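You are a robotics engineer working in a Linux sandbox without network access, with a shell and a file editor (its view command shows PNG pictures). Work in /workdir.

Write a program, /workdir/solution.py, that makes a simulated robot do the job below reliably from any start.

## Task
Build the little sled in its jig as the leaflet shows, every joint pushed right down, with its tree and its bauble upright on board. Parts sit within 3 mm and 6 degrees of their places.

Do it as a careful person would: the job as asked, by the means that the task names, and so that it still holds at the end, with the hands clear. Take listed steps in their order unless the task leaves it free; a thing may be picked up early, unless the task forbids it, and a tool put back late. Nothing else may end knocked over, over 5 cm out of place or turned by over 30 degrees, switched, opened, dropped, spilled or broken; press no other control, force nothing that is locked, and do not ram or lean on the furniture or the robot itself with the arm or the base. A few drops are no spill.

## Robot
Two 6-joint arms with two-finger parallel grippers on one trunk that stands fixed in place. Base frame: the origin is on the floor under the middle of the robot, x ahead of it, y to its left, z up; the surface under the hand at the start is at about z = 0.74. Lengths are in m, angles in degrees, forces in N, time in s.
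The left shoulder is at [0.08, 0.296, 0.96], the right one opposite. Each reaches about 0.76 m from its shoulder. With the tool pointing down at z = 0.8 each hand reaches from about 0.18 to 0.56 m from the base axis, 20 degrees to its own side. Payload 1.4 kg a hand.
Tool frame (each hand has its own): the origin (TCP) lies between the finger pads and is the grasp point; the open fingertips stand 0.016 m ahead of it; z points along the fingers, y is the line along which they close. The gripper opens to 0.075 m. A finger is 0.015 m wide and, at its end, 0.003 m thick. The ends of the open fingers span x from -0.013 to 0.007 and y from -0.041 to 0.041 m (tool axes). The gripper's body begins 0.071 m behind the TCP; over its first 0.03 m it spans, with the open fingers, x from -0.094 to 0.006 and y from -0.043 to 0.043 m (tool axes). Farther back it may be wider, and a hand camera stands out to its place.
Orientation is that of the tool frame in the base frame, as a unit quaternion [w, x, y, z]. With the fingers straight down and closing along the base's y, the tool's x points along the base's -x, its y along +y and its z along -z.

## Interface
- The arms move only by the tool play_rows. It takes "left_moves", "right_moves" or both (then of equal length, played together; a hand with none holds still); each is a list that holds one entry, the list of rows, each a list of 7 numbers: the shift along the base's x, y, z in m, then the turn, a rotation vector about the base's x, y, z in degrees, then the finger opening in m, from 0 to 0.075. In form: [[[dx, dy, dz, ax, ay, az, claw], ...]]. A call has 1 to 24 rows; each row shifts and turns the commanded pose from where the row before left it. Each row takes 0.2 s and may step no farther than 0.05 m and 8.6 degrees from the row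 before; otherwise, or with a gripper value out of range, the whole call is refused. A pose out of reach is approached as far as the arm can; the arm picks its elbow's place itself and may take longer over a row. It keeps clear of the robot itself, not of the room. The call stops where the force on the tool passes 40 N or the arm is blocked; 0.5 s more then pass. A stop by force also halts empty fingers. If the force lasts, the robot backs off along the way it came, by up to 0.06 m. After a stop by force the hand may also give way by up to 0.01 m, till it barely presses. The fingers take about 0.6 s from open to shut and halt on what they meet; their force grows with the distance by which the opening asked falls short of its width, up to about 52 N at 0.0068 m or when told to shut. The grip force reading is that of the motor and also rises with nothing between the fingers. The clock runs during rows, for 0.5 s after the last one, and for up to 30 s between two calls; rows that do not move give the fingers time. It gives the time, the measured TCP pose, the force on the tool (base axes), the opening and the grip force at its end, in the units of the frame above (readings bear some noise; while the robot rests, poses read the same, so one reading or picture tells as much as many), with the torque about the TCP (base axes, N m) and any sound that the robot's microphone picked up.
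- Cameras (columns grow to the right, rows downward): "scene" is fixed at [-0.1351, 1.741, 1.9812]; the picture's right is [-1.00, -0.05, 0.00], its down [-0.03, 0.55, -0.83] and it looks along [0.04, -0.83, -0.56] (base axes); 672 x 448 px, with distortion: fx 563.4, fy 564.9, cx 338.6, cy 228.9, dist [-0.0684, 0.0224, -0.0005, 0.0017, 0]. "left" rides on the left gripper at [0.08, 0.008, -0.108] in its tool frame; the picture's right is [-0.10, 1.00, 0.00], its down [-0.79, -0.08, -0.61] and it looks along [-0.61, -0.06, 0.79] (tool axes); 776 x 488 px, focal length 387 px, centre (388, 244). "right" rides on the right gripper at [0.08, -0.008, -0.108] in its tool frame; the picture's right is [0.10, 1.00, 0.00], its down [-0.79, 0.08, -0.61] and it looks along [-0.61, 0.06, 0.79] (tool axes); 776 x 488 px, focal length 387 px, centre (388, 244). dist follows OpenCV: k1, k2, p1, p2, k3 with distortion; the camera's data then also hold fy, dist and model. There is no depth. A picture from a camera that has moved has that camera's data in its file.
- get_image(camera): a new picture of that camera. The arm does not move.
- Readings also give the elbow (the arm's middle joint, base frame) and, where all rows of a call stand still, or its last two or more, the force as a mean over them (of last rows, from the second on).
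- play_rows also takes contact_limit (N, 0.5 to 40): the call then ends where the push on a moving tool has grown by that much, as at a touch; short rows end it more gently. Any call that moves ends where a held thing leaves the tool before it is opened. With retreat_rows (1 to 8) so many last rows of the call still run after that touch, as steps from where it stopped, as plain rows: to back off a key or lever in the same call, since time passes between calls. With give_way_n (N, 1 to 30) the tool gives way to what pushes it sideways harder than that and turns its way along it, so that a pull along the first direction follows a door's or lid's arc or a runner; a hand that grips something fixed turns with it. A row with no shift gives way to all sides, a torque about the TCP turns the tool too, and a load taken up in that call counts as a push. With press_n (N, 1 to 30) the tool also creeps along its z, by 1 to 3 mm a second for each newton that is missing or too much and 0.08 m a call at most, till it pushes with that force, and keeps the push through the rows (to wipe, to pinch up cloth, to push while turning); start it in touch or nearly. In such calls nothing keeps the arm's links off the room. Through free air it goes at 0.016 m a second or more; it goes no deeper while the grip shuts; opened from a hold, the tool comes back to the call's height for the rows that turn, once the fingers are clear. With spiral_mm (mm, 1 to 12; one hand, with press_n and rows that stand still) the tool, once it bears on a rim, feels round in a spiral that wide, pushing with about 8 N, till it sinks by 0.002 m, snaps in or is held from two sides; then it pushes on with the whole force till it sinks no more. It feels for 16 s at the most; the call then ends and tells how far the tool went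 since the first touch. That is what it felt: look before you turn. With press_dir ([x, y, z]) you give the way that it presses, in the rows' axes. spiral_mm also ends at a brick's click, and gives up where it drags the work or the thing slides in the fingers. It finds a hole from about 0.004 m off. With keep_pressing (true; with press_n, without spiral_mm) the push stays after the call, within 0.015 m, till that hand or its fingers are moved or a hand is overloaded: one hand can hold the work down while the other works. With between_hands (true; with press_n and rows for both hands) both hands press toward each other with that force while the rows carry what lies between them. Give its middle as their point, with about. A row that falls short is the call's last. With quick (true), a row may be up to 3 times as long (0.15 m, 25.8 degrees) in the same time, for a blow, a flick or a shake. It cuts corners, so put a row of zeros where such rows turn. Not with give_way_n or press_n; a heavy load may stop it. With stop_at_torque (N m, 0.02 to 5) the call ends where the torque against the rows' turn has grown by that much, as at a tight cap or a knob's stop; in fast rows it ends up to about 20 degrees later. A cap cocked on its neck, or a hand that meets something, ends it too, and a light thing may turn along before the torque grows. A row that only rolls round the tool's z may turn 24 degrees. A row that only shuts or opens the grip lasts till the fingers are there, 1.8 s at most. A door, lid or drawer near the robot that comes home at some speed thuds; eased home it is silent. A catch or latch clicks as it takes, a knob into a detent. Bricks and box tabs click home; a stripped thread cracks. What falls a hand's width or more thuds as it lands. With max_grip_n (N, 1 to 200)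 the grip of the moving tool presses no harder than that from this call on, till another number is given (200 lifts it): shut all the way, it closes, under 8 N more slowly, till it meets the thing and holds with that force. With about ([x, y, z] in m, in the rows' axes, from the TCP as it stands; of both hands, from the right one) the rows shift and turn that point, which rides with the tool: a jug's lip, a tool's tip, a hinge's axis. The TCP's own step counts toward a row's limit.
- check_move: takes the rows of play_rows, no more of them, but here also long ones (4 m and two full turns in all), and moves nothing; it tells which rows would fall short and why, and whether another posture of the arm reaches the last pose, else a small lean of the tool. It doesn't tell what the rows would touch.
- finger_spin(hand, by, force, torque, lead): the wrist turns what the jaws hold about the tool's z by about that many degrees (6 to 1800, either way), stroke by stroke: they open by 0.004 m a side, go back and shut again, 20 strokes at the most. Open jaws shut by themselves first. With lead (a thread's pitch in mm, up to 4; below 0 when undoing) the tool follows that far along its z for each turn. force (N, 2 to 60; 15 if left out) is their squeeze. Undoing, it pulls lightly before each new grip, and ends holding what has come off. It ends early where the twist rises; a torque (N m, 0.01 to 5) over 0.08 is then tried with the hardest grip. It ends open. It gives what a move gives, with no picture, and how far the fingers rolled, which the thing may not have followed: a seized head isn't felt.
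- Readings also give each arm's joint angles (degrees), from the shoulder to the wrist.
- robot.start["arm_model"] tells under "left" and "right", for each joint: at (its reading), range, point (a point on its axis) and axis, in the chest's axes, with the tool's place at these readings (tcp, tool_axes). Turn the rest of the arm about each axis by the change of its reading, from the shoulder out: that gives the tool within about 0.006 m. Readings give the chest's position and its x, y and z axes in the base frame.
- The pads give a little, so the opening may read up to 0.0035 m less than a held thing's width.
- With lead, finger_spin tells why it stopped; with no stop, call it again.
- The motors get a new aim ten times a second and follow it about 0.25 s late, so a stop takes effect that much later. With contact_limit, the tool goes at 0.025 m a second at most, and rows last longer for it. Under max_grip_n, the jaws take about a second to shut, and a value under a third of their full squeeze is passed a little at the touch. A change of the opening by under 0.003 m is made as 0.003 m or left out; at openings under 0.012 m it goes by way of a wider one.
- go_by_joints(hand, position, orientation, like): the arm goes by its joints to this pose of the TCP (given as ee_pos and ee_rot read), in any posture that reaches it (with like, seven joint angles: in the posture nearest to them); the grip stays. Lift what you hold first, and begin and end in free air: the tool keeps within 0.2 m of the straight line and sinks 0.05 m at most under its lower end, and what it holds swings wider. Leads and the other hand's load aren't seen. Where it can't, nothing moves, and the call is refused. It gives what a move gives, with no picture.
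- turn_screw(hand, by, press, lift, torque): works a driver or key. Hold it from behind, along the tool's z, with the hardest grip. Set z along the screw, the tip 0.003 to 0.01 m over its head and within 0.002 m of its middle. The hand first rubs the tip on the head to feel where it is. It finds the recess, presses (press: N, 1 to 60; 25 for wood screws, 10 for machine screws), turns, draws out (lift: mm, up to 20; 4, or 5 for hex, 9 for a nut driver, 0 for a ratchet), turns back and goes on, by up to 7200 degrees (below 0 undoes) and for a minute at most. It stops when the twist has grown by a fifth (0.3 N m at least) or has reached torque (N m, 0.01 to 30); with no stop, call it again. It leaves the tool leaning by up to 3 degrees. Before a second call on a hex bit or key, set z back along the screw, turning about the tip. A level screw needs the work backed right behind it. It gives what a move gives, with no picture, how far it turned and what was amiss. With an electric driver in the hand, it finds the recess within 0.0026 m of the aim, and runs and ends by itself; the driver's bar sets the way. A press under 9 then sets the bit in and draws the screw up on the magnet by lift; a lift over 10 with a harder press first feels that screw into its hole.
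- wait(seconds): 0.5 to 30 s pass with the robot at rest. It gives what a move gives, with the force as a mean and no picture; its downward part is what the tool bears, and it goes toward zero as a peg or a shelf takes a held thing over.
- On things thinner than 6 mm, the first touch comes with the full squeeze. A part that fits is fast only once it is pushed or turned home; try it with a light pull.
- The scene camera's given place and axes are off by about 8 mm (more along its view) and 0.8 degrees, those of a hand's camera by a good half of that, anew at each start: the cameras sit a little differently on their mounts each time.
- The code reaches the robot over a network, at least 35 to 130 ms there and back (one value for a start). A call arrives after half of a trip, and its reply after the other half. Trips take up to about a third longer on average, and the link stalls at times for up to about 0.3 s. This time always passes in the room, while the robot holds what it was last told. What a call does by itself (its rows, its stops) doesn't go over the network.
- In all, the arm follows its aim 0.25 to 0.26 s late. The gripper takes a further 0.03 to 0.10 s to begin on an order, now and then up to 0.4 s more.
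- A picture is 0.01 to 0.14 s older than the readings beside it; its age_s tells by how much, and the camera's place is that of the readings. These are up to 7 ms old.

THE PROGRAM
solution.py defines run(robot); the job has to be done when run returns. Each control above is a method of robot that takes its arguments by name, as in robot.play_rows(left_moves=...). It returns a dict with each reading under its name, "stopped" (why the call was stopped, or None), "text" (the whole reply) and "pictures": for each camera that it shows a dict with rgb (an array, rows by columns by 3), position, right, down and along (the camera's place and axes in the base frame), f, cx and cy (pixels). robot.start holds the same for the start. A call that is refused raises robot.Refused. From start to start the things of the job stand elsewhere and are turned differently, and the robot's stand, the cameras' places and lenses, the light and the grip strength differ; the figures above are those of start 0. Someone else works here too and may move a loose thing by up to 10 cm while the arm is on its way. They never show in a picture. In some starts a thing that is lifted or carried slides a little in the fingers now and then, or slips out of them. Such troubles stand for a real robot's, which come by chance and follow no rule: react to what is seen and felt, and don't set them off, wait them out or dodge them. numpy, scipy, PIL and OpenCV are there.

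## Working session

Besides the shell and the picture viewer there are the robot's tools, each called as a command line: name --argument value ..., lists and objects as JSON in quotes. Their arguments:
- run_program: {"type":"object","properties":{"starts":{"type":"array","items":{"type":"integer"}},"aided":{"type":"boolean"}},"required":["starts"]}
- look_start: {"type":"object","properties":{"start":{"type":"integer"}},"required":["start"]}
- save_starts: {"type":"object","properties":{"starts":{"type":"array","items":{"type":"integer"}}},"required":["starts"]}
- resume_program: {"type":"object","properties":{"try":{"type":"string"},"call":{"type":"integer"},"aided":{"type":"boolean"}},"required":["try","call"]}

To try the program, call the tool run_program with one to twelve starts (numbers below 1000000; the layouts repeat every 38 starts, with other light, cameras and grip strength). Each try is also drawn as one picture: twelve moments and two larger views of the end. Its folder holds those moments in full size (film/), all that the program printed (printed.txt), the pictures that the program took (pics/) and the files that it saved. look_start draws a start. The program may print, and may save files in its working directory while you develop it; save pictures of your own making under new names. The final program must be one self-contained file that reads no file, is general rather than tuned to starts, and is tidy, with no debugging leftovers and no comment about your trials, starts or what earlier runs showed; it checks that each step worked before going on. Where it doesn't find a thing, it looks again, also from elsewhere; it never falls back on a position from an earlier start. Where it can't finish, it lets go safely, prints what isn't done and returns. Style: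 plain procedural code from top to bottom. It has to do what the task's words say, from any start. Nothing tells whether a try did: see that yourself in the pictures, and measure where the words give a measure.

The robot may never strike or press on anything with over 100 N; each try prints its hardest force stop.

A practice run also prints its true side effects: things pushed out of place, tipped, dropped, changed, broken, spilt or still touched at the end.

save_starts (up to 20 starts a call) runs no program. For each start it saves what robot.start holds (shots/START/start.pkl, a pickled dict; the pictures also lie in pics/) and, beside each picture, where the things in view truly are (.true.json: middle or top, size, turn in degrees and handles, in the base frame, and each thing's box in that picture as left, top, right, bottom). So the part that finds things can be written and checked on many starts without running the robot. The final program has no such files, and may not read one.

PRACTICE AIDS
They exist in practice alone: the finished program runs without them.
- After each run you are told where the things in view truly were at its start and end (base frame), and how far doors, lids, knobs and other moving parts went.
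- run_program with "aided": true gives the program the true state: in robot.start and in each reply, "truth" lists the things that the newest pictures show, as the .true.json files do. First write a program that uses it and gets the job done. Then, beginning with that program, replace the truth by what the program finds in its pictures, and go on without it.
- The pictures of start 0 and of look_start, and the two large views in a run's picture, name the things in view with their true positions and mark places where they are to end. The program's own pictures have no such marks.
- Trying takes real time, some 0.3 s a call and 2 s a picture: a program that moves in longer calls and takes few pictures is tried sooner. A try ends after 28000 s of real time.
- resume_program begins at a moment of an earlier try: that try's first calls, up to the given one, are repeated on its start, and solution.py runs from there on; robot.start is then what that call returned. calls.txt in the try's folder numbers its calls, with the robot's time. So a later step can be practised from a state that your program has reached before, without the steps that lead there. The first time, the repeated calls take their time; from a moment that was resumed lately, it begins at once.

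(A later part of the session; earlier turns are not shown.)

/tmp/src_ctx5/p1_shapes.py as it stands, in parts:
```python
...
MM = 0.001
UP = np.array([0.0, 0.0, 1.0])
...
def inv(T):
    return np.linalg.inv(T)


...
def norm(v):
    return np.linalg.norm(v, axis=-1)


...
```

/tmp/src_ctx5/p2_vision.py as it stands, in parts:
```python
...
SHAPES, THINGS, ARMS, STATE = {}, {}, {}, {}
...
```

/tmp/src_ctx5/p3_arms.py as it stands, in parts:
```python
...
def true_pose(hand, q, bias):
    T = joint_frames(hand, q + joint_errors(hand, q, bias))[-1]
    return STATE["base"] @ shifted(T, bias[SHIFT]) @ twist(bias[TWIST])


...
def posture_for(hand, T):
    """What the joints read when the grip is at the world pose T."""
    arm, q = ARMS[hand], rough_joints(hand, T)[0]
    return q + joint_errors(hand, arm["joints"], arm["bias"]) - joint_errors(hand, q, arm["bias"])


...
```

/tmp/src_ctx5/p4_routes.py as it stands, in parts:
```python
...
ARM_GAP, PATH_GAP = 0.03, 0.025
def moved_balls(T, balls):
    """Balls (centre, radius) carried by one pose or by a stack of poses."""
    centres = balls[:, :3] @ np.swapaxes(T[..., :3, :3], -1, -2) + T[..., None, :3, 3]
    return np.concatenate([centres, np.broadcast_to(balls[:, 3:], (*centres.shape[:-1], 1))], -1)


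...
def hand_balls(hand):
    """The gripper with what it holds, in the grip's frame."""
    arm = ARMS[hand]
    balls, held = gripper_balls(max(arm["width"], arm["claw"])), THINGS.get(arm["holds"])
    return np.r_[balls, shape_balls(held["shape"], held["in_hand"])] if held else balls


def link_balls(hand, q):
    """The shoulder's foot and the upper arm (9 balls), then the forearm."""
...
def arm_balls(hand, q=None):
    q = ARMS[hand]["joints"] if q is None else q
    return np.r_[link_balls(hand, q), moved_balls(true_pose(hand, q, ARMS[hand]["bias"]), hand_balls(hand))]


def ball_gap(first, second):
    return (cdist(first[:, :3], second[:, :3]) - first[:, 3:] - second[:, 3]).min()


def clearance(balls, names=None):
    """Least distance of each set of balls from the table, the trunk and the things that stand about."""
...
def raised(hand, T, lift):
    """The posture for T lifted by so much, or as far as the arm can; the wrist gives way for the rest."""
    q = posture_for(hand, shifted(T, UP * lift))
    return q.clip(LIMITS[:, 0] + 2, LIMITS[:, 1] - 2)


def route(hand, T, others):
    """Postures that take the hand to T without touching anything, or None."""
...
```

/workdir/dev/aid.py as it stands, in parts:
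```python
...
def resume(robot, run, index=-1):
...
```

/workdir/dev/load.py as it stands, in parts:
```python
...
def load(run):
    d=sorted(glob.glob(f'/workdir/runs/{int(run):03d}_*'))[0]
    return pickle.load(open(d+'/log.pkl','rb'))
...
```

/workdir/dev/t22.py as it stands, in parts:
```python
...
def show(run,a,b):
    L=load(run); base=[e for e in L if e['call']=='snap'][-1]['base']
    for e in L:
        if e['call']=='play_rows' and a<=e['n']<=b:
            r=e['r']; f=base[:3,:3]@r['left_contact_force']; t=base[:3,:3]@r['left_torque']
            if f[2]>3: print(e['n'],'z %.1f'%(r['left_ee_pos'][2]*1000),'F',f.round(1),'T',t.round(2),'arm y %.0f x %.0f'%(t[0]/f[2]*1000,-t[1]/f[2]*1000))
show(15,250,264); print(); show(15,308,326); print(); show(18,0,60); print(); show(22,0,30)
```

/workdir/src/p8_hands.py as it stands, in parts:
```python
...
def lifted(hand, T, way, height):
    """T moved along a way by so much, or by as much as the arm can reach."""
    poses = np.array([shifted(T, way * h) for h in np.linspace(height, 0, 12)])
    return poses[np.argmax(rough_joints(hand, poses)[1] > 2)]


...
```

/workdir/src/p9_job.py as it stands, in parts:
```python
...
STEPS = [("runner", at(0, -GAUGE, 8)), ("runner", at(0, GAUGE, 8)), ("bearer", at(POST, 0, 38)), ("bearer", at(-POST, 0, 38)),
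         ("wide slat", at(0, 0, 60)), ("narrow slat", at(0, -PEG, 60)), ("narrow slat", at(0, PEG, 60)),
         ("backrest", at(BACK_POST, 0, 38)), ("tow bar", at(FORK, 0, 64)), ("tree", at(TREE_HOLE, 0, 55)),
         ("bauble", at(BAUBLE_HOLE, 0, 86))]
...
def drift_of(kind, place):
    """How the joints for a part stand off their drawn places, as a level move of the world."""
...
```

```bash
cd /workdir && cat src/p5_grasps.py dev/aid.py exp/e8.py exp/e13.py dev/load.py build.py; for s in 2 3 11; do echo == $s; tail -25 runs/031_start$s/notes.txt; done
```

```text
# ---------------------------------------------------------------- choosing grasps
# A pinch is a point of a part, the axis along which the fingers close on it, the width there and a cost.

X, Y = np.eye(3)[:2]
PINCHES = {
    "runner": [((POST, 0, 34), Y, 8, 0), ((-POST, 0, 34), Y, 8, 2), ((-POST, 0, 43), X, 26, 3), ((BACK_POST - 18.5, 0, 43), X, 62.2, 4)],
    "bearer": [((0, 0, 15), X, 8, 0), ((0, 0, 27), Y, 8, 2)],
    "wide slat": [((0, 0, 3), Y, 32, 0)],
    "narrow slat": [((0, 0, 3), Y, 20, 0)],
    "backrest": [((0, 0, 64), X, 8, 0), ((0, 35, 55), X, 8, 2), ((0, -35, 55), X, 8, 2)],
    "tow bar": [((0, 0, 0), turn(y=a) @ X, 13.2, 0) for a in (0, -15, 15, -30, 30)],
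    "tree": [((0, 0, 28), Y, 28, 0)],
    "bauble": [((0, 0, 0), Y, 45, 0)],
}
FLIP = turn(z=180)
SPINS = [turn(z=a) for a in range(0, 360, 10)]
SYMMETRIES = {
    "runner": [turn()], "backrest": [turn()], "bearer": [turn(), FLIP], "tree": SPINS, "bauble": SPINS,
    "wide slat": [turn(), turn(x=180)], "narrow slat": [turn(), FLIP, turn(x=180), turn(y=180)],
    "tow bar": [turn(y=a) @ R for a in (0, 90, 180, 270) for R in (turn(), FLIP)],
}
# How a part can rest on the table: the height of its origin, its turn and the cost of leaving it so.
RESTS = {
    "runner": [(4, turn(x=90), 0), (4, turn(x=-90), 0), (0, turn(), 3)],
    "bearer": [(0, turn(), 0), (4, turn(y=90), 1), (4, turn(y=-90), 1)],
    "wide slat": [(0, turn(), 0)], "narrow slat": [(0, turn(), 0)], "tow bar": [(7.9, turn(), 0)],
    "backrest": [(4, turn(y=90), 0), (4, turn(y=-90), 0), (0, turn(), 4)],
    "tree": [(18.1, turn(y=101.5), 0), (0, turn(), 12)],
    "bauble": [(BALL, turn(), 0), (BALL, turn(y=100), 1)],
}
CLAW_ROOM, HOVER, MOVE_COST = 0.012, 0.045, 8


def grasps_of(kind):
    """All grasps of a kind of part: the grip's poses in the part's frame, the widths and the costs."""
    if "grasps" not in SHAPES[kind]:
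        poses, widths, costs = [], [], []
        for point, axis, width, cost in PINCHES[kind]:
            square = unit(UP - axis * axis[2])
            for angle, side, (beyond, shallow) in product(range(0, 360, 5), (1, -1), BITES):
                ahead = turn(*axis * angle) @ square
                R = np.c_[np.cross(side * axis, ahead), side * axis, ahead]
                poses.append(pose(np.array(point) * MM + ahead * (beyond - 16) * MM, R))
                widths.append(width * MM)
                costs.append(cost + shallow)
        poses, widths, costs = np.array(poses), np.array(widths), np.array(costs)
        fits = np.zeros(len(poses), bool)
        for width in set(widths):
            balls = moved_balls(poses[widths == width], gripper_balls(width + 2 * MM))
            fits[widths == width] = (distance_to(SHAPES[kind], np.eye(4), balls[..., :3].reshape(-1, 3), 0.04)
                                     .reshape(balls.shape[:2]) > balls[..., 3]).all(1)
        SHAPES[kind]["grasps"] = poses[fits], widths[fits], costs[fits]
    return SHAPES[kind]["grasps"]


BITES = ((10, 0), (6, 0.4), (2, 1.2), (0, 2.5), (-2, 4))


def twins(kind, T):
    """The poses in which a part looks just as it does at T."""
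    middle = pose(UP * 3 * MM * ("slat" in kind))
    if SYMMETRIES[kind] is SPINS and abs(T[2, 2]) < 0.97:
        T = T @ pose(R=turn(z=heading(T[2, :2])))
    return np.array([T @ middle @ pose(R=R) @ inv(middle) for R in SYMMETRIES[kind]])


def way_out(G):
    """The direction in which open fingers leave a grasp: upward, square to their closing axis."""
    return unit(UP - G[..., :3, 1] * G[..., 2:3, 1])


def grasp_costs(kind, places, obstacles):
    """For each hand and grasp of a part at any of the places: the cost, infinite where it won't do, and the place."""
    grasps, widths, _ = grasps_of(kind)
    G = places[:, None] @ grasps
    slope, lean = np.degrees(np.arcsin(abs(G[..., 2, 1]).clip(0, 1))), np.degrees(np.arccos((-G[..., 2, 2]).clip(-1, 1)))
    costs = np.full((2, *lean.shape), np.inf)
    k = (slope < (35 if kind == "tow bar" else 20)) & (lean < 85)
    for h, hand in enumerate(HANDS):
        above = G[k] + pose(UP * 0.025, np.zeros((3, 3))) - pose(R=np.zeros((3, 3)))
        margin = np.minimum(rough_joints(hand, G[k])[1], rough_joints(hand, above)[1])
        costs[h][k] = np.where(margin > 2.5, 8 / margin.clip(1), np.inf) + (lean[k] / 32) ** 2 + (slope[k] / 15) ** 2
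    for width in set(widths):
        k = np.isfinite(costs).any(0) & (widths == width)
        balls = moved_balls(G[k], gripper_balls(min(width + CLAW_ROOM, OPEN)))
        room, out = (balls[..., 2] - balls[..., 3]).min(-1) + 0.7 * MM, np.c_[way_out(G[k]), np.zeros(k.sum())]
        for lift in (0, 0.012, 0.028) if obstacles else ():
            left = room > MM
            room[left] = np.minimum(room[left], clearance(balls[left] + out[left, None] * lift, obstacles))
        costs[:, k] += np.where(room > MM, 2 * MM / room.clip(MM), np.inf)
    return costs.min(1).ravel(), places[np.tile(costs.argmin(1), 1).ravel()]


def resting_places(name):
    """Poses on free stretches of the table in which the part could be left to take a new grasp."""
    kind, others = THINGS[name]["kind"], [n for n in THINGS if n != name]
    spots = free_spots(others, norm(np.subtract(*bounds_of(SHAPES[kind]))) / 2 + 0.025)
    return [(pose((*spot[:2], height * MM), turn(z=yaw) @ R) @ pose(-middle_of(kind) * (R.T @ UP == 0)), cost)
            for spot in spots for height, R, cost in RESTS[kind] for yaw in range(0, 360, 20)]


def middle_of(kind):
    return np.mean(bounds_of(SHAPES[kind]), 0)


def plan_move(name, goals, dislike):
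    """The next move toward one of the goals (pose, cost): hand, grasp, the part's pose before and after,
    and whether that is the goal. Where no single grasp serves well, the part is first set down elsewhere."""
    kind, others = THINGS[name]["kind"], [n for n in THINGS if n != name]
    grasps, widths, base = grasps_of(kind)
    base = np.tile(base, 2) + dislike
    start, start_place = grasp_costs(kind, twins(kind, THINGS[name]["T"]), others)
    ends = [grasp_costs(kind, twins(kind, T), others) for T, _ in goals]
    end_costs = np.array([costs + cost for (costs, _), (_, cost) in zip(ends, goals)])
    end = end_costs.min(0) + base
    best = int(np.argmin(start + end))
    total, place, final = (start + end)[best], ends[end_costs[:, best].argmin()][1][best], True
    if total > start.min() + end.min() + MOVE_COST + 2 and np.isfinite(start.min() + end.min()):
        rests = resting_places(name)
        table = np.array([grasp_costs(kind, twins(kind, T), ())[0] for T, _ in rests]).reshape(len(rests), len(end))
        stay = np.array([cost for _, cost in rests]) + MOVE_COST
        onward = (table + end).min(1) + stay
        useful = np.argsort(onward)[:40]
        onward = np.minimum(onward, np.min([(table + table[r] + base).min(1) + onward[r] for r in useful], 0, initial=np.inf) + stay)
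        for r in np.argsort((start + base + table).min(1) + onward)[:6]:
            costs, places = grasp_costs(kind, twins(kind, rests[r][0]), others)
            g = int(np.argmin(start + base + costs))
            if (start + base + costs)[g] + onward[r] < total:
                total, best, place, final = (start + base + costs)[g] + onward[r], g, places[g], False
    if not np.isfinite(total):
        return None
    g = best % len(grasps)
    return {"hand": HANDS[best // len(grasps)], "grasp": grasps[g], "width": widths[g], "from": start_place[best],
            "to": place, "final": final, "cost": total}

# ================= development aids (not in the final program)
import pickle, time
LOG = []
np.set_printoptions(suppress=True, linewidth=170)
def mm(v): v=np.array(v,float); return np.r_[v[:3]*1000, v[3:]].round(2)
class Rec:
    def __init__(s, r): s.r = r; s.start = r.start; s.Refused = r.Refused; s.n = 0; s.truth = {}; LOG.append(dict(call='start', r={k: v for k, v in r.start.items() if k != 'pictures'}))
    def __getattr__(s, name):
        f = getattr(s.r, name)
        def g(**kw):
            r = f(**kw); s.n += 1
            LOG.append(dict(call=name, kw=kw, n=s.n, r={k: v for k, v in r.items() if k != 'pictures'}))
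            if 'truth' in r: s.last_truth = r['truth']
            return r
        return g
def dump(): pickle.dump(LOG, open('log.pkl', 'wb')); open('notes.txt', 'w').write('\n'.join(NOTES) + '\n')
NOTES = []
def note(*a):
    f = lambda x: '[' + ' '.join('%.1f' % v for v in x) + ']' if isinstance(x, np.ndarray) else '%.3g' % x if isinstance(x, float) else str(x)
    NOTES.append('%d ' % getattr(STATE.get('robot'), 'n', 0) + ' '.join(map(f, a)))
KIND = {'sled runner': ('runner', (-12.9, 0, 33.6)), 'cross bearer': ('bearer', (0, 0, 16)), 'backrest': ('backrest', (0, 0, 40)), 'narrow slat': ('narrow slat', (0, 0, 3)),
        'wide slat': ('wide slat', (0, 0, 3)), 'tow bar': ('tow bar', (0, 0, 0)), 'small bauble': ('bauble', (0, 0, 9.5)), 'mini yarn tree': ('tree', (0, 0, 37.5)), 'slotted rack': ('rack', (0, 0, 5.5))}
def truth_poses(truth):
    out = []
    for t in (truth['things'] if isinstance(truth, dict) else truth):
        if t['name'] in KIND:
            kind, c = KIND[t['name']]
            out.append((kind, pose(t['centre'], turn(z=t['yaw'] + 90)) @ at(*-np.array(c, float)), t))
    return out
def aided_world(robot):
    P = truth_poses(robot.start['truth'])
    back = [T for k, T, t in P if k == 'backrest'][0]
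    J = back @ at(-52.9, -261, -4)
    STATE['base'] = inv(J)
    take_readings(robot.start)
    add_thing('jig', 'jig', np.eye(4), spread(0, 0))
    count = {}
    for k, T, t in P:
        count[k] = count.get(k, 0) + 1
        name = k + (' %d' % count[k] if k in ('runner', 'bearer', 'narrow slat') else '')
        add_thing(name, k, STATE['base'] @ T, spread(3, 1, 0.5, 0.5))
def overlay(view, name=None, names=None, crop=None, zoom=1):
    im = np.ascontiguousarray(np.clip(view['rgb'][..., ::-1] * 1.25, 0, 255).astype('u1'))
    im = cv2.resize(im, None, fx=zoom, fy=zoom, interpolation=cv2.INTER_CUBIC)
    C = inv(camera_of(view))
    scene = {n: (t['shape'], C @ place_of(n)) for n, t in THINGS.items()}
    for n in (names or scene):
        P, _, _ = visible_edges(view, *scene[n], [scene[m] for m in scene if m != n])
        for u, v in (pixels(view, P) + .5) * zoom: im[int(v), int(u)] = (0, 255, 0) if not THINGS[n]['hand'] else (255, 255, 0)
    P, _, _ = visible_edges(view, finger_shape(view['width']), inv(ARMS[view['hand']]['camera']), masked=False)
    for u, v in (pixels(view, P) + .5) * zoom: im[int(v), int(u)] = (0, 255, 255)
    if crop: im = im[crop[1] * zoom:crop[3] * zoom, crop[0] * zoom:crop[2] * zoom]
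    im = im[::-1, ::-1]
    if name: cv2.imwrite(name, im)
    return im
DOWN = np.diag([-1.0, 1, -1])
def tool(x, y, z, yaw=0, pitch=0, roll=0): return pose(np.array([x, y, z]) * MM, turn(z=yaw) @ turn(y=-pitch) @ turn(x=roll) @ DOWN)
def snap():
    LOG.append(dict(call='snap', arms={h: dict(a) for h, a in ARMS.items()}, base=STATE['base'], things={n: {k: v for k, v in t.items() if k != 'shape'} for n, t in THINGS.items()}, state={'built': dict(STATE.get('built', {}))}))
_look = look
def look(hand):
    snap(); v = _look(hand); LOG.append(dict(call='view', view={k: x for k, x in v.items() if k not in ('smooth', 'free', 'rgb')}, jpg=cv2.imencode('.png', v['rgb'])[1])); return v
def view_pose(h, target, az, el, dist, off=19):
    d = turn(z=az) @ turn(y=el) @ np.array([1., 0, 0])
    R = turn(z=az) @ turn(y=-(90 - el + off - 37.6)) @ DOWN
    return pose(np.array(target) * MM - d * dist * MM - R @ ARMS[h]['camera'][:3, 3], R)
def resume(robot, run, index=-1):
    import glob
    L = pickle.load(open(sorted(glob.glob('/workdir/runs/%03d_*' % run))[0] + '/log.pkl', 'rb'))
    if index > 0: L = L[:[i for i, e in enumerate(L) if e.get('n') == index + 1][0]]; index = -1
    s = [e for e in L if e['call'] == 'snap'][index]
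    SHAPES.update(make_shapes()); STATE.update(robot=robot, base=s['base']); STATE.update(s.get('state', {}))
    ARMS.update({h: dict(a) for h, a in s['arms'].items()})
    for n, t in s['things'].items(): THINGS[n] = {**t, 'shape': SHAPES[t['kind']]}
    for e in L[max(i for i, e in enumerate(L) if e is s):]:
        for h in HANDS:
            for row in e.get('kw', {}).get(h + '_moves', [[]])[0]:
                A = ARMS[h]['aim']; ARMS[h]['aim'] = pose(A[:3, 3] + row[:3], turn(*row[3:6]) @ A[:3, :3]); ARMS[h]['claw'] = row[6]
    take_readings(robot.wait(seconds=0.5))
def run(robot):
    robot = Rec(robot)
    try: go(robot)
    finally: snap(); dump()

def keep(tag):
    cv2.imwrite(tag.replace(' ', '_') + '.jpg', np.hstack([overlay(v) for v in STATE['latest']]))

def frame_state(hands, point, name, tag):
    arm = ARMS[THINGS[name]['hand'] or 'left']
    keepb = (arm['bias'].copy(), arm['covariance'].copy(), arm['T'].copy())
    arm['covariance'] = arm['covariance'] + np.diag(np.r_[[0.001 ** 2] * 3, np.zeros(24)])
    d = {n: spread(1.5, 2) for n in STATE['built']}
    if THINGS[name]['hand']: d[name] = IN_HAND / 2
    observe(hands, point, d, WIDE[1:])
    out = []
    for n in sorted(set(STATE['built']) | {name}):
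        T = place_of(n); k = THINGS[n]['kind']
        P = STATE['built'].get(n, STATE.get('place'))
        e = mm(gap(nearest_twin(k, P, T), T)).round(1); out.append('%s%s(%s)' % (n[0], n[-1], ' '.join('%.1f' % x for x in e[:6])))
    print('    ', tag, ' '.join(out))
    arm['bias'], arm['covariance'], arm['T'] = keepb
def go(robot):
    set_up(robot); STATE['built'] = {}; t0 = time.time()
    survey(); print('\n', time.time() - t0)
    for kind, place in STEPS:
        if not do_step(kind, place): break
        print('t', round(time.time() - t0), 'calls', robot.n)
    print('FIN')
def old_views(run, count=14):
    import glob
    L = pickle.load(open(sorted(glob.glob('/workdir/runs/%03d_*' % run))[0] + '/log.pkl', 'rb')); out = []
    for e in [e for e in L if e['call'] == 'view'][:count]:
        v = dict(e['view']); v['rgb'] = cv2.imdecode(e['jpg'], 1); v['smooth'] = cv2.GaussianBlur(np.sqrt(v['rgb'].astype(np.float32) / 255), (0, 0), 0.7); mask_fingers(v); out.append(expect(v))
    return out
def go(robot):
    resume(robot,15,188); STATE['views']=old_views(15)
    STATE['built']={'runner 2':STEPS[0][1],'runner 1':STEPS[1][1]}
    for kind, place in STEPS[2:]:
        if not do_step(kind, place): break
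    print(kind)
import glob,pickle,sys,time
for f in sorted(glob.glob('/workdir/src/p*.py')): exec(compile(open(f).read(),f,'exec'))
exec(compile(open('/workdir/dev/aid.py').read(),'aid','exec'))
SHAPES.update(make_shapes())
def load(run):
    d=sorted(glob.glob(f'/workdir/runs/{int(run):03d}_*'))[0]
    return pickle.load(open(d+'/log.pkl','rb'))
def restore(L,i):
    "state at the i-th picture"
    k=[j for j,e in enumerate(L) if e['call']=='view'][i]; s=L[k-2]
    ARMS.clear(); ARMS.update({h:dict(a) for h,a in s['arms'].items()}); STATE['base']=s['base']; THINGS.clear()
    for n,t in s['things'].items(): THINGS[n]={**t,'shape':SHAPES[t['kind']]}
    STATE.update(s.get('state',{})); v=dict(L[k]['view']); v.update({'rgb':cv2.imdecode(L[k]['jpg'],1)} if 'jpg' in L[k] else {}); v['smooth']=cv2.GaussianBlur(np.sqrt(v['rgb'].astype(np.float32)/255),(0,0),0.7); mask_fingers(v); return v
import sys,glob
parts=sorted(glob.glob('/workdir/src/p*.py'))
s=''.join(open(p).read() if i==0 else '\n'+open(p).read() for i,p in enumerate(parts))
for extra in sys.argv[1:]: s+='\n'+open(extra).read()
open('/workdir/solution.py','w').write(s)
compile(s,'solution.py','exec'); print(len(s.splitlines()),'lines')
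== 2
32 runner 2 plan ('left', True, '1.3', '8') [51.0 -40.0 47.8 0.0 -15.0 0.0]
35 pick runner 2 0.82/312 [-0.4 0.2 0.3 0.2 0.0 -0.1] [-3.0 -1.6 46.3 -0.4 0.0 -0.2]
38 pick runner 2 0.84/316 [-0.5 0.1 0.5 0.3 0.1 0.0] [-0.6 -0.6 19.4 -0.2 -0.2 -0.1]
48 pick runner 2 0.80/322 [-0.7 0.2 0.6 0.2 0.1 -0.1] [-0.2 -0.4 -0.4 -0.0 -0.0 -0.1]
49 width 0.0075 50.6
55 over runner 2 0.90/771 slid [-1.6 -0.2 0.6 0.0 -0.1 -0.1] miss [1.6 -0.6 19.3 -0.3 -0.5 -0.2]
63 over runner 2 0.87/767 slid [-0.1 0.0 0.4 0.1 -0.4 0.1] miss [0.2 0.7 -0.1 -0.0 -0.6 -0.0]
71 over runner 2 0.89/767 slid [-0.0 0.0 0.1 0.0 -0.1 0.0] miss [0.3 0.1 0.4 0.0 -0.1 0.0]
78 down [0.5 -0.1 0.0 -0.0 0.1 0.0]
81   F [0.0 0.0 -1.5] [0.4 0.0 0.3] [0.1 0.3 -0.1] 
84   F [-0.0 -0.0 -1.5] [-1.6 0.0 0.0] [0.1 0.1 -0.2] 
87   F [0.3 -0.0 -2.7] [-0.7 0.1 0.1] [0.1 0.2 -0.2] 
90   F [0.3 -0.0 -3.9] [-0.7 -0.0 0.1] [0.1 0.1 -0.1] 
93   F [0.4 -0.0 -5.3] [-0.7 -0.0 0.0] [0.1 0.1 -0.1] 
96   F [0.6 -0.0 -5.5] [-0.7 0.0 -0.2] [0.3 -0.0 -0.1] 
99 in [0.1 0.0 0.0 -0.0 0.0 -0.1]
107 sled r2(0.1 0.2 -0.2 -0.0 -0.2 -0.2|0.9)
107 runner 1 plan ('left', True, '1.2', '8') [51.5 40.0 47.9 0.0 -10.0 0.0]
110 pick runner 1 0.80/220 [-0.3 0.8 0.2 0.6 0.1 -0.1] [2.8 -2.0 49.2 -0.8 -0.6 -0.1]
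113 pick runner 1 0.80/327 [-0.4 0.6 0.4 0.4 0.1 -0.2] [-0.5 0.9 18.8 0.2 0.1 0.1]
123 pick runner 1 0.84/325 [-0.6 0.6 0.5 0.4 0.2 -0.2] [-1.8 -0.5 -0.8 -0.1 0.4 -0.1]
125 pick runner 1 0.86/321 [-0.7 0.8 0.7 0.4 0.2 -0.2] [0.7 -0.7 -0.2 -0.2 -0.0 0.1]
126 width 0.0075 50
130 TROUBLE no way
== 3
132 pick runner 1 0.73/309 [-0.1 -0.1 0.2 -0.0 0.2 -0.1] [-0.1 1.1 0.8 -0.1 0.1 -0.2]
137 pick runner 1 0.69/314 [-0.2 -0.2 0.3 -0.2 0.2 -0.0] [-0.6 -0.0 -0.2 0.4 0.0 0.2]
138 width 0.0072 58.3
143 over runner 1 0.88/725 slid [-0.3 0.3 0.0 -0.6 0.1 0.1] miss [-2.2 -1.0 14.0 0.6 0.6 -0.1]
148 over runner 1 0.87/740 slid [0.1 -0.0 -0.1 -0.0 0.0 0.0] miss [0.3 -0.6 0.4 0.0 -0.0 -0.0]
153 over runner 1 0.88/739 slid [0.0 -0.1 -0.0 0.1 0.1 -0.0] miss [-0.5 0.4 0.6 -0.2 0.2 -0.2]
159 over runner 1 0.87/740 slid [0.0 -0.0 -0.0 0.0 0.0 -0.0] miss [0.5 -0.1 0.4 -0.1 0.0 0.2]
163 down [-0.0 0.3 7.0 0.1 0.1 -0.1]
166   F [0.0 0.0 -1.5] [0.3 1.1 7.8] [0.0 0.1 0.2] [0.1 -0.0 -0.1] 
169   F [-0.0 -0.1 -1.5] [-2.1 -0.0 4.7] [0.2 0.6 0.1] [0.1 0.0 0.0] 
172   F [0.4 0.0 -1.5] [1.8 0.1 0.6] [0.2 -0.2 0.0] [0.1 0.0 0.1] 
175   F [-0.2 -0.0 -1.5] [-0.7 0.0 0.2] [0.2 0.2 0.0] [0.1 0.0 0.1] 
178   F [0.2 -0.0 -2.7] [-0.6 0.2 0.3] [0.2 0.3 -0.1] [0.1 -0.0 0.0] 
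181   F [0.2 -0.1 -3.9] [-0.6 0.1 0.1] [0.2 0.1 -0.0] [0.1 0.0 -0.0] 
184   F [0.3 -0.1 -5.3] [-0.6 0.2 -0.0] [0.2 0.1 -0.1] [0.1 0.0 0.0] 
187   F [0.5 -0.1 -5.5] [-0.6 0.2 0.2] [0.3 0.2 -0.1] [0.1 -0.0 -0.0] 
190 in [0.1 0.1 0.4 0.2 0.3 -0.1]
198 sled r2(0.1 -0.0 -0.1 -0.1 -0.0 -0.0|0.8) r1(0.2 0.2 -0.4 -0.1 -0.1 -0.3|0.8)
198 bearer 1 plan ('left', True, '2.8', '8') [52.5 1.2 67.0 -3.9 3.9 89.9]
201 pick bearer 1 0.66/244 [-0.6 -0.5 0.5 -0.3 0.6 0.2] [1.8 -4.5 45.9 -0.0 -1.6 -0.4]
206 pick bearer 1 0.77/232 [-1.0 -0.5 0.8 -0.4 0.6 0.0] [1.6 -0.5 19.4 -0.1 0.0 0.3]
211 pick bearer 1 0.65/197 [-1.1 -0.5 0.8 -0.5 1.0 -0.3] [0.0 -0.5 0.4 -0.0 -0.5 0.2]
212 width 0.0072 57.7
220 over bearer 1 0.12/299 slid [-0.8 0.2 -0.3 -0.4 1.2 -0.8] miss [1.0 -0.8 22.4 -1.5 0.1 0.6]
220 TROUBLE dropped
== 11
32 runner 1 plan ('left', True, '0.7', '8') [52.0 -40.0 48.0 0.0 -5.0 0.0]
35 pick runner 1 0.81/325 [-0.5 -0.1 0.1 0.2 -0.1 0.1] [2.4 0.2 46.7 -0.5 -0.1 -0.1]
40 pick runner 1 0.79/321 [-0.7 0.2 0.2 0.2 -0.1 -0.1] [1.4 -0.4 20.1 0.2 -0.1 0.5]
48 pick runner 1 0.76/325 [-0.9 0.0 0.3 0.0 0.0 -0.0] [0.4 0.0 -0.5 -0.1 -0.0 -0.1]
49 width 0.0074 50.9
55 over runner 1 0.92/733 slid [-0.2 -0.4 0.2 0.2 -0.1 -0.2] miss [0.4 -1.8 18.0 -0.4 0.0 -0.4]
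58 over runner 1 0.89/732 slid [-0.0 0.1 0.1 -0.0 -0.0 0.0] miss [-0.1 -0.2 -0.5 -0.1 -0.3 -0.0]
65 down [0.3 -0.8 0.3 -0.0 0.2 -0.1]
68   F [0.0 0.0 -1.5] [1.0 0.1 0.1] [-0.3 -0.1 -0.0] 
71   F [-0.1 -0.0 -1.5] [-0.8 0.1 0.1] [-0.0 0.1 -0.1] 
74   F [0.2 -0.0 -2.7] [-0.7 0.1 0.2] [-0.0 0.1 -0.2] 
77   F [0.2 -0.0 -3.9] [-0.7 -0.1 0.1] [0.1 0.0 -0.1] 
80   F [0.4 0.0 -5.3] [-0.7 0.1 -0.1] [-0.0 -0.0 -0.2] 
83   F [0.5 -0.1 -5.5] [-0.7 0.1 0.1] [0.1 0.1 -0.2] 
86 in [0.1 0.2 0.8 0.1 0.1 -0.2]
94 sled r1(0.1 0.0 -0.2 -0.0 -0.1 -0.2|0.9)
94 runner 2 plan ('left', True, '1.0', '8') [52.0 40.0 48.0 0.0 -5.0 0.0]
97 pick runner 2 0.86/323 [-0.0 0.7 0.2 0.3 0.1 -0.3] [0.3 -2.6 50.5 -0.5 -0.5 0.3]
103 pick runner 2 0.81/322 [0.0 0.3 0.2 0.1 0.2 -0.2] [0.6 -0.2 19.7 0.1 -0.3 0.0]
113 pick runner 2 0.76/327 [-0.1 0.4 0.3 0.2 0.1 -0.3] [-0.1 0.4 -2.0 0.1 0.2 0.1]
120 pick runner 2 0.76/324 [-0.1 0.3 0.4 0.2 0.2 -0.3] [0.6 0.1 0.8 0.1 -0.2 -0.2]
121 width 0.0074 50.4
124 TROUBLE no way
```

```bash
cd /workdir && python3 - <<'E'
import re
s=open('dev/aid.py').read()
s=s.replace("sorted(glob.glob('/workdir/runs/%03d_*' % run))[0] + '/log.pkl'","run_dir(run) + '/log.pkl'")
s=s.replace("def resume(robot, run, index=-1):","def run_dir(run):\n    import glob\n    return sorted(glob.glob('/workdir/runs/' + ('%03d_*' % run if isinstance(run, int) else '%03d_start%d' % run)))[0]\ndef resume(robot, run, index=-1):")
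open('dev/aid.py','w').write(s)
s=open('dev/load.py').read()
s=s.replace("d=sorted(glob.glob(f'/workdir/runs/{int(run):03d}_*'))[0]","d=run_dir(run)")
s+='''
def restore_snap(L,n=None):
    "state at the last snapshot before call n"
    if n: L=L[:[i for i,e in enumerate(L) if e.get('n')==n+1][0]]
    s=[e for e in L if e['call']=='snap'][-1]
    ARMS.clear(); ARMS.update({h:dict(a) for h,a in s['arms'].items()}); STATE['base']=s['base']; THINGS.clear()
    for k,t in s['things'].items(): THINGS[k]={**t,'shape':SHAPES[t['kind']]}
    STATE.update(s.get('state',{}))
'''
open('dev/load.py','w').write(s)
E
cat > dev/t32.py <<'E'
exec(open('/workdir/dev/load.py').read())
for st,name in ((2,'runner 1'),(11,'runner 2')):
    L=load((31,st)); restore_snap(L)
    hand='left'; arm=ARMS[hand]; th=THINGS[name]
    print(st,'joints',arm['joints'].round(0),'pos',(arm['T'][:3,3]*1000).round(0),'other',ARMS['right']['joints'].round(0))
    T=lifted(hand,drift_of('runner',STEPS[1][1])@STEPS[1][1]@inv(th['in_hand']),UP,0.028)
    end=posture_for(hand,T); print('end',end.round(0),(T[:3,3]*1000).round(0))
    others=arm_balls('right')
    start=arm['joints']
    for height in (0.12,0.17,0.22,0.28):
        way=[raised(hand, p, height - p[2, 3]) for p in (arm["T"], T) if p[2, 3] < height]
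        postures=[start,*way,end]
        steps = np.concatenate([np.linspace(a, b, int(abs(b - a).max() / 2.5) + 2) for a, b in zip(postures, postures[1:])])
        carried, bias = hand_balls(hand), ARMS[hand]["bias"]
        links = np.array([link_balls(hand, q) for q in steps])
        hands = moved_balls(np.array([true_pose(hand, q, bias) for q in steps]), carried)
        room = clearance(np.concatenate([links[:, 9:], hands], 1))
        way = np.r_[0, np.cumsum(norm(np.diff(hands[:, 0, :3], axis=0)))]
        need = np.minimum(room[0] + 0.15 * way, room[-1] + 0.15 * (way[-1] - way)).clip(0, PATH_GAP) - 2 * MM
        print(height,(room*1000).round(0),(need*1000).round(0),min(ball_gap(np.r_[a, b[::3]], others) for a, b in zip(links, hands)))
E
python3 dev/t32.py; cat runs/031_start3/calls.txt | sed -n 208,222p | cut -c1-260
```

```text
2 joints [ -3.  44. -11.  51.   1.  -2.] pos [ 12. 150.  84.] other [-27.   1.   9.  72.   1.  -1.]
end [-15.  59. -36.  61.   2. -13.] [50. 40. 76.]
0.12 [20. 21. 21. 25. 25. 30. 30. 30. 30. 30. 30. 30. 30. 30. 30. 30. 30. 30. 30. 30. 30. 19.] [18. 20. 22. 23. 23. 23. 23. 23. 23. 23. 23. 23. 23. 23. 23. 23. 23. 23. 22. 20. 19. 17.] 0.49454989493846285
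0.17 [20. 21. 22. 25. 28. 30. 30. 30. 30. 30. 30. 30. 30. 30. 30. 30. 30. 30. 30. 30. 30. 30. 30. 30. 30. 30. 30. 30. 30. 30. 30. 30. 30. 27. 19.] [18. 20. 22. 23. 23. 23. 23. 23. 23. 23. 23. 23. 23. 23. 23. 23. 23. 23. 23. 23. 23. 23. 23. 23. 23. 23. 23. 23. 23. 23. 22. 21. 19. 18. 17.] 0.49460293201528643
0.22 [20. 21. 22. 24. 28. 30. 30. 30. 30. 30. 30. 30. 30. 30. 30. 30. 30. 30. 30. 30. 30. 30. 30. 30. 30. 30. 30. 30. 30. 30. 30. 30. 30. 25. 19.] [18. 20. 22. 23. 23. 23. 23. 23. 23. 23. 23. 23. 23. 23. 23. 23. 23. 23. 23. 23. 23. 23. 23. 23. 23. 23. 23. 23. 23. 22. 21. 20. 19. 18. 17.] 0.4944504927775372
0.28 [20. 21. 21. 22. 23. 25. 28. 29. 30. 30. 30. 30. 30. 30. 30. 30. 30. 30. 30. 30. 30. 30. 30. 30. 30. 30. 30. 30. 30. 30. 30. 30. 30. 30. 30. 30. 30. 29. 19.] [18. 20. 21. 22. 23. 23. 23. 23. 23. 23. 23. 23. 23. 23. 23. 23. 23. 23. 23. 23. 23. 23. 23. 23. 23. 23. 23. 23. 23. 23. 23. 23. 23. 23. 23. 22. 20. 19. 17.] 0.49454450967031655
11 joints [ 8. 41. -6. 49. -1.  6.] pos [ 41. 178.  84.] other [-28.  -1.  10.  72.   1.  -2.]
end [-10.  44.  -8.  49.   0. -13.] [49. 40. 75.]
0.12 [21. 21. 22. 26. 26. 30. 30. 30. 30. 30. 30. 30. 30. 30. 30. 30. 30. 19.] [19. 21. 22. 23. 23. 23. 23. 23. 23. 23. 23. 23. 23. 23. 22. 20. 19. 17.] 0.506745238627061
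0.17 [21. 21. 22. 26. 29. 30. 30. 30. 30. 30. 30. 30. 30. 30. 30. 30. 30. 30. 30. 30. 30. 30. 30. 30. 30. 19.] [19. 21. 22. 23. 23. 23. 23. 23. 23. 23. 23. 23. 23. 23. 23. 23. 23. 23. 23. 23. 23. 23. 22. 21. 19. 17.] 0.506745238627061
0.22 [21. 21. 21. 24. 27. 30. 30. 30. 30. 30. 30. 30. 30. 30. 30. 30. 30. 30. 30. 30. 30. 30. 30. 30. 30. 30. 30. 30. 30. 30. 30. 30. 30. 30. 30. 19.] [19. 20. 22. 23. 23. 23. 23. 23. 23. 23. 23. 23. 23. 23. 23. 23. 23. 23. 23. 23. 23. 23. 23. 23. 23. 23. 23. 23. 23. 23. 23. 23. 22. 20. 19. 17.] 0.506745238627061
0.28 [21. 20. 20. 21. 24. 25. 29. 30. 30. 30. 30. 30. 30. 30. 30. 30. 30. 30. 30. 30. 30. 30. 30. 30. 30. 30. 30. 30. 30. 30. 30. 30. 30. 30. 30. 30. 30. 30. 30. 30. 30. 30.
 30. 30. 30. 30. 30. 30. 30. 30. 26. 19.] [19. 20. 22. 23. 23. 23. 23. 23. 23. 23. 23. 23. 23. 23. 23. 23. 23. 23. 23. 23. 23. 23. 23. 23. 23. 23. 23. 23. 23. 23. 23. 23. 23. 23. 23. 23. 23. 23. 23. 23. 23. 23.
 23. 23. 23. 23. 23. 23. 21. 20. 18. 17.] 0.5067432827136079
208 242.2 s play_rows
209 243.2 s play_rows
210 244.2 s play_rows
211 244.3 s get_image
212 247.0 s play_rows
213 248.0 s play_rows
214 249.4 s play_rows
215 251.3 s play_rows
216 256.6 s play_rows
217 259.2 s play_rows
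218 262.6 s play_rows
219 262.7 s get_image
220 262.8 s get_image
```

```bash
cd /workdir && cat > dev/t32.py <<'E'
exec(open('/workdir/dev/load.py').read())
for st,name in ((2,'runner 1'),(11,'runner 2')):
    L=load((31,st)); restore_snap(L)
    hand='left'; arm=ARMS[hand]; th=THINGS[name]
    T=lifted(hand,drift_of('runner',STEPS[1][1])@STEPS[1][1]@inv(th['in_hand']),UP,0.028)
    print(route(hand,T,arm_balls('right')))
    for e in L[-8:]:
        if 'kw' in e: print(e['n'],[ (k,len(v[0])) for k,v in e['kw'].items() if 'moves' in k],e['r']['stopped'],e['r']['text'][:200].replace('\n',' '))
    start=arm['joints']; end=posture_for(hand,T)
    for height in (0.12,):
        way=[raised(hand, p, height - p[2, 3]) for p in (arm["T"], T) if p[2, 3] < height]
        postures=[start,*way,end]
        steps = np.concatenate([np.linspace(a, b, int(abs(b - a).max() / 2.5) + 2) for a, b in zip(postures, postures[1:])])
        carried, bias = hand_balls(hand), ARMS[hand]["bias"]
        links = np.array([link_balls(hand, q) for q in steps])
        hands = moved_balls(np.array([true_pose(hand, q, bias) for q in steps]), carried)
        print(np.array([ball_gap(a[:9], b[::3]) for a, b in zip(links, hands)]).round(3))
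L=load((31,3))
for e in L:
    if e.get('n',0)>=211: print(e['n'],e['call'],e['r'].get('left_width'),e['r'].get('left_finger_force'),e['r']['stopped'],e['r'].get('left_ee_pos'),e['r']['text'][:160].replace('\n',' '))
E
python3 dev/t32.py
```

```text
None
125 [] None taken
126 [('left_moves', 7)] None time_s: 173.6 left_ee_pos: [0.4842, 0.2798, 0.7822] left_ee_rot: [0.056, 0.008, 0.998, 0.003] left_contact_force: [-0.3, -0.5, -0.2] left_mean force: [-1.16, -0.06, 0.04] left_torque: [0.0, 0.0, 0.0] 
127 [('left_moves', 2)] None time_s: 174.7 left_ee_pos: [0.4823, 0.28, 0.7857] left_ee_rot: [0.051, 0.008, 0.999, 0.003] left_contact_force: [0.5, 0.0, -0.9] left_torque: [0.01, -0.02, -0.02] left_width: 0.0075 left_finger_force:
128 [('left_moves', 4)] None time_s: 176.1 left_ee_pos: [0.4826, 0.28, 0.8216] left_ee_rot: [0.052, 0.008, 0.999, 0.003] left_contact_force: [0.1, -0.7, -1.0] left_torque: [0.0, -0.04, 0.0] left_width: 0.0075 left_finger_force: 5
129 [('right_moves', 24)] None time_s: 183.1 left_ee_pos: [0.483, 0.28, 0.8221] left_ee_rot: [0.052, 0.008, 0.999, 0.003] left_contact_force: [0.7, 0.0, -1.2] left_torque: [0.0, -0.05, -0.01] left_width: 0.0075 left_finger_force: 4
130 [('right_moves', 1)] None time_s: 183.9 left_ee_pos: [0.483, 0.2801, 0.8221] left_ee_rot: [0.052, 0.008, 0.999, 0.003] left_contact_force: [0.5, -0.7, -1.6] left_mean force: [-0.3, 0.11, -0.38] left_torque: [-0.02, -0.02, -0.0
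[0.186 0.181 0.175 0.169 0.169 0.169 0.168 0.168 0.166 0.163 0.161 0.158 0.156 0.154 0.152 0.15  0.148 0.148 0.154 0.161 0.168 0.174]
None
120 [] None taken
121 [('left_moves', 7)] None time_s: 159.3 left_ee_pos: [0.464, 0.3587, 0.7832] left_ee_rot: [0.051, -0.018, 0.999, 0.0] left_contact_force: [1.3, -0.1, 0.2] left_mean force: [1.02, 0.31, 0.64] left_torque: [0.0, 0.04, 0.02] left
122 [('left_moves', 2)] None time_s: 160.3 left_ee_pos: [0.461, 0.3585, 0.7869] left_ee_rot: [0.046, -0.018, 0.999, 0.0] left_contact_force: [0.3, 0.2, -1.0] left_torque: [0.0, 0.0, -0.02] left_width: 0.0074 left_finger_force: 51
123 [('left_moves', 4)] None time_s: 161.8 left_ee_pos: [0.4627, 0.3583, 0.8242] left_ee_rot: [0.047, -0.018, 0.999, 0.0] left_contact_force: [-1.6, -0.7, -0.1] left_torque: [0.0, -0.01, -0.02] left_width: 0.0074 left_finger_forc
124 [('right_moves', 15)] None time_s: 167.0 left_ee_pos: [0.4629, 0.3581, 0.8244] left_ee_rot: [0.048, -0.018, 0.999, 0.0] left_contact_force: [-0.1, -0.3, -1.0] left_torque: [-0.03, -0.01, 0.01] left_width: 0.0074 left_finger_for
[0.174 0.17  0.165 0.161 0.161 0.161 0.161 0.162 0.162 0.164 0.165 0.167 0.168 0.168 0.173 0.178 0.183 0.188]
211 get_image None None None None taken
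212 play_rows 0.0072 57.7 None [0.459, 0.3115, 0.7733] time_s: 247.0 left_ee_pos: [0.459, 0.3115, 0.7733] left_ee_rot: [-0.045, -0.672, 0.738, -0.036] left_contact_force: [-1.5, 0.4, 0.1] left_mean force: [-0.23, -0
213 play_rows 0.0072 58.3 None [0.4579, 0.3115, 0.7767] time_s: 248.0 left_ee_pos: [0.4579, 0.3115, 0.7767] left_ee_rot: [-0.046, -0.672, 0.738, -0.035] left_contact_force: [0.2, 0.0, -1.4] left_torque: [0.0, -0.03, 
214 play_rows 0.0072 58.1 None [0.4571, 0.3114, 0.8143] time_s: 249.4 left_ee_pos: [0.4571, 0.3114, 0.8143] left_ee_rot: [-0.048, -0.673, 0.737, -0.034] left_contact_force: [-1.9, -0.3, -1.2] left_torque: [0.01, -0.0
215 play_rows 0.0 39.5 stopped in row 5 (left hand): the held thing left the tool; the commanded pose is now the measured one [0.4554, 0.3097, 0.9044] time_s: 251.3 left_ee_pos: [0.4554, 0.3097, 0.9044] left_ee_rot: [-0.05, -0.672, 0.738, -0.032] left_contact_force: [0.3, -0.1, -0.6] left_torque: [0.0, -0.02, 
216 play_rows 0.0 39.8 None [0.4554, 0.3097, 0.9045] time_s: 256.6 left_ee_pos: [0.4554, 0.3097, 0.9045] left_ee_rot: [-0.049, -0.672, 0.738, -0.033] left_contact_force: [0.2, 0.2, -0.6] left_torque: [0.0, -0.02, 
217 play_rows 0.0 40.5 None [0.5231, 0.0767, 0.8534] time_s: 259.2 left_ee_pos: [0.5231, 0.0767, 0.8534] left_ee_rot: [-0.038, -0.694, 0.717, -0.049] left_contact_force: [-0.7, 0.1, 1.4] left_torque: [0.03, 0.01, 
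218 play_rows 0.0 40.2 None [0.523, 0.0765, 0.8534] time_s: 262.6 left_ee_pos: [0.523, 0.0765, 0.8534] left_ee_rot: [-0.038, -0.694, 0.717, -0.049] left_contact_force: [-3.4, 1.2, 0.1] left_torque: [-0.01, 0.02, 
219 get_image None None None None taken
220 get_image None None None None taken
```

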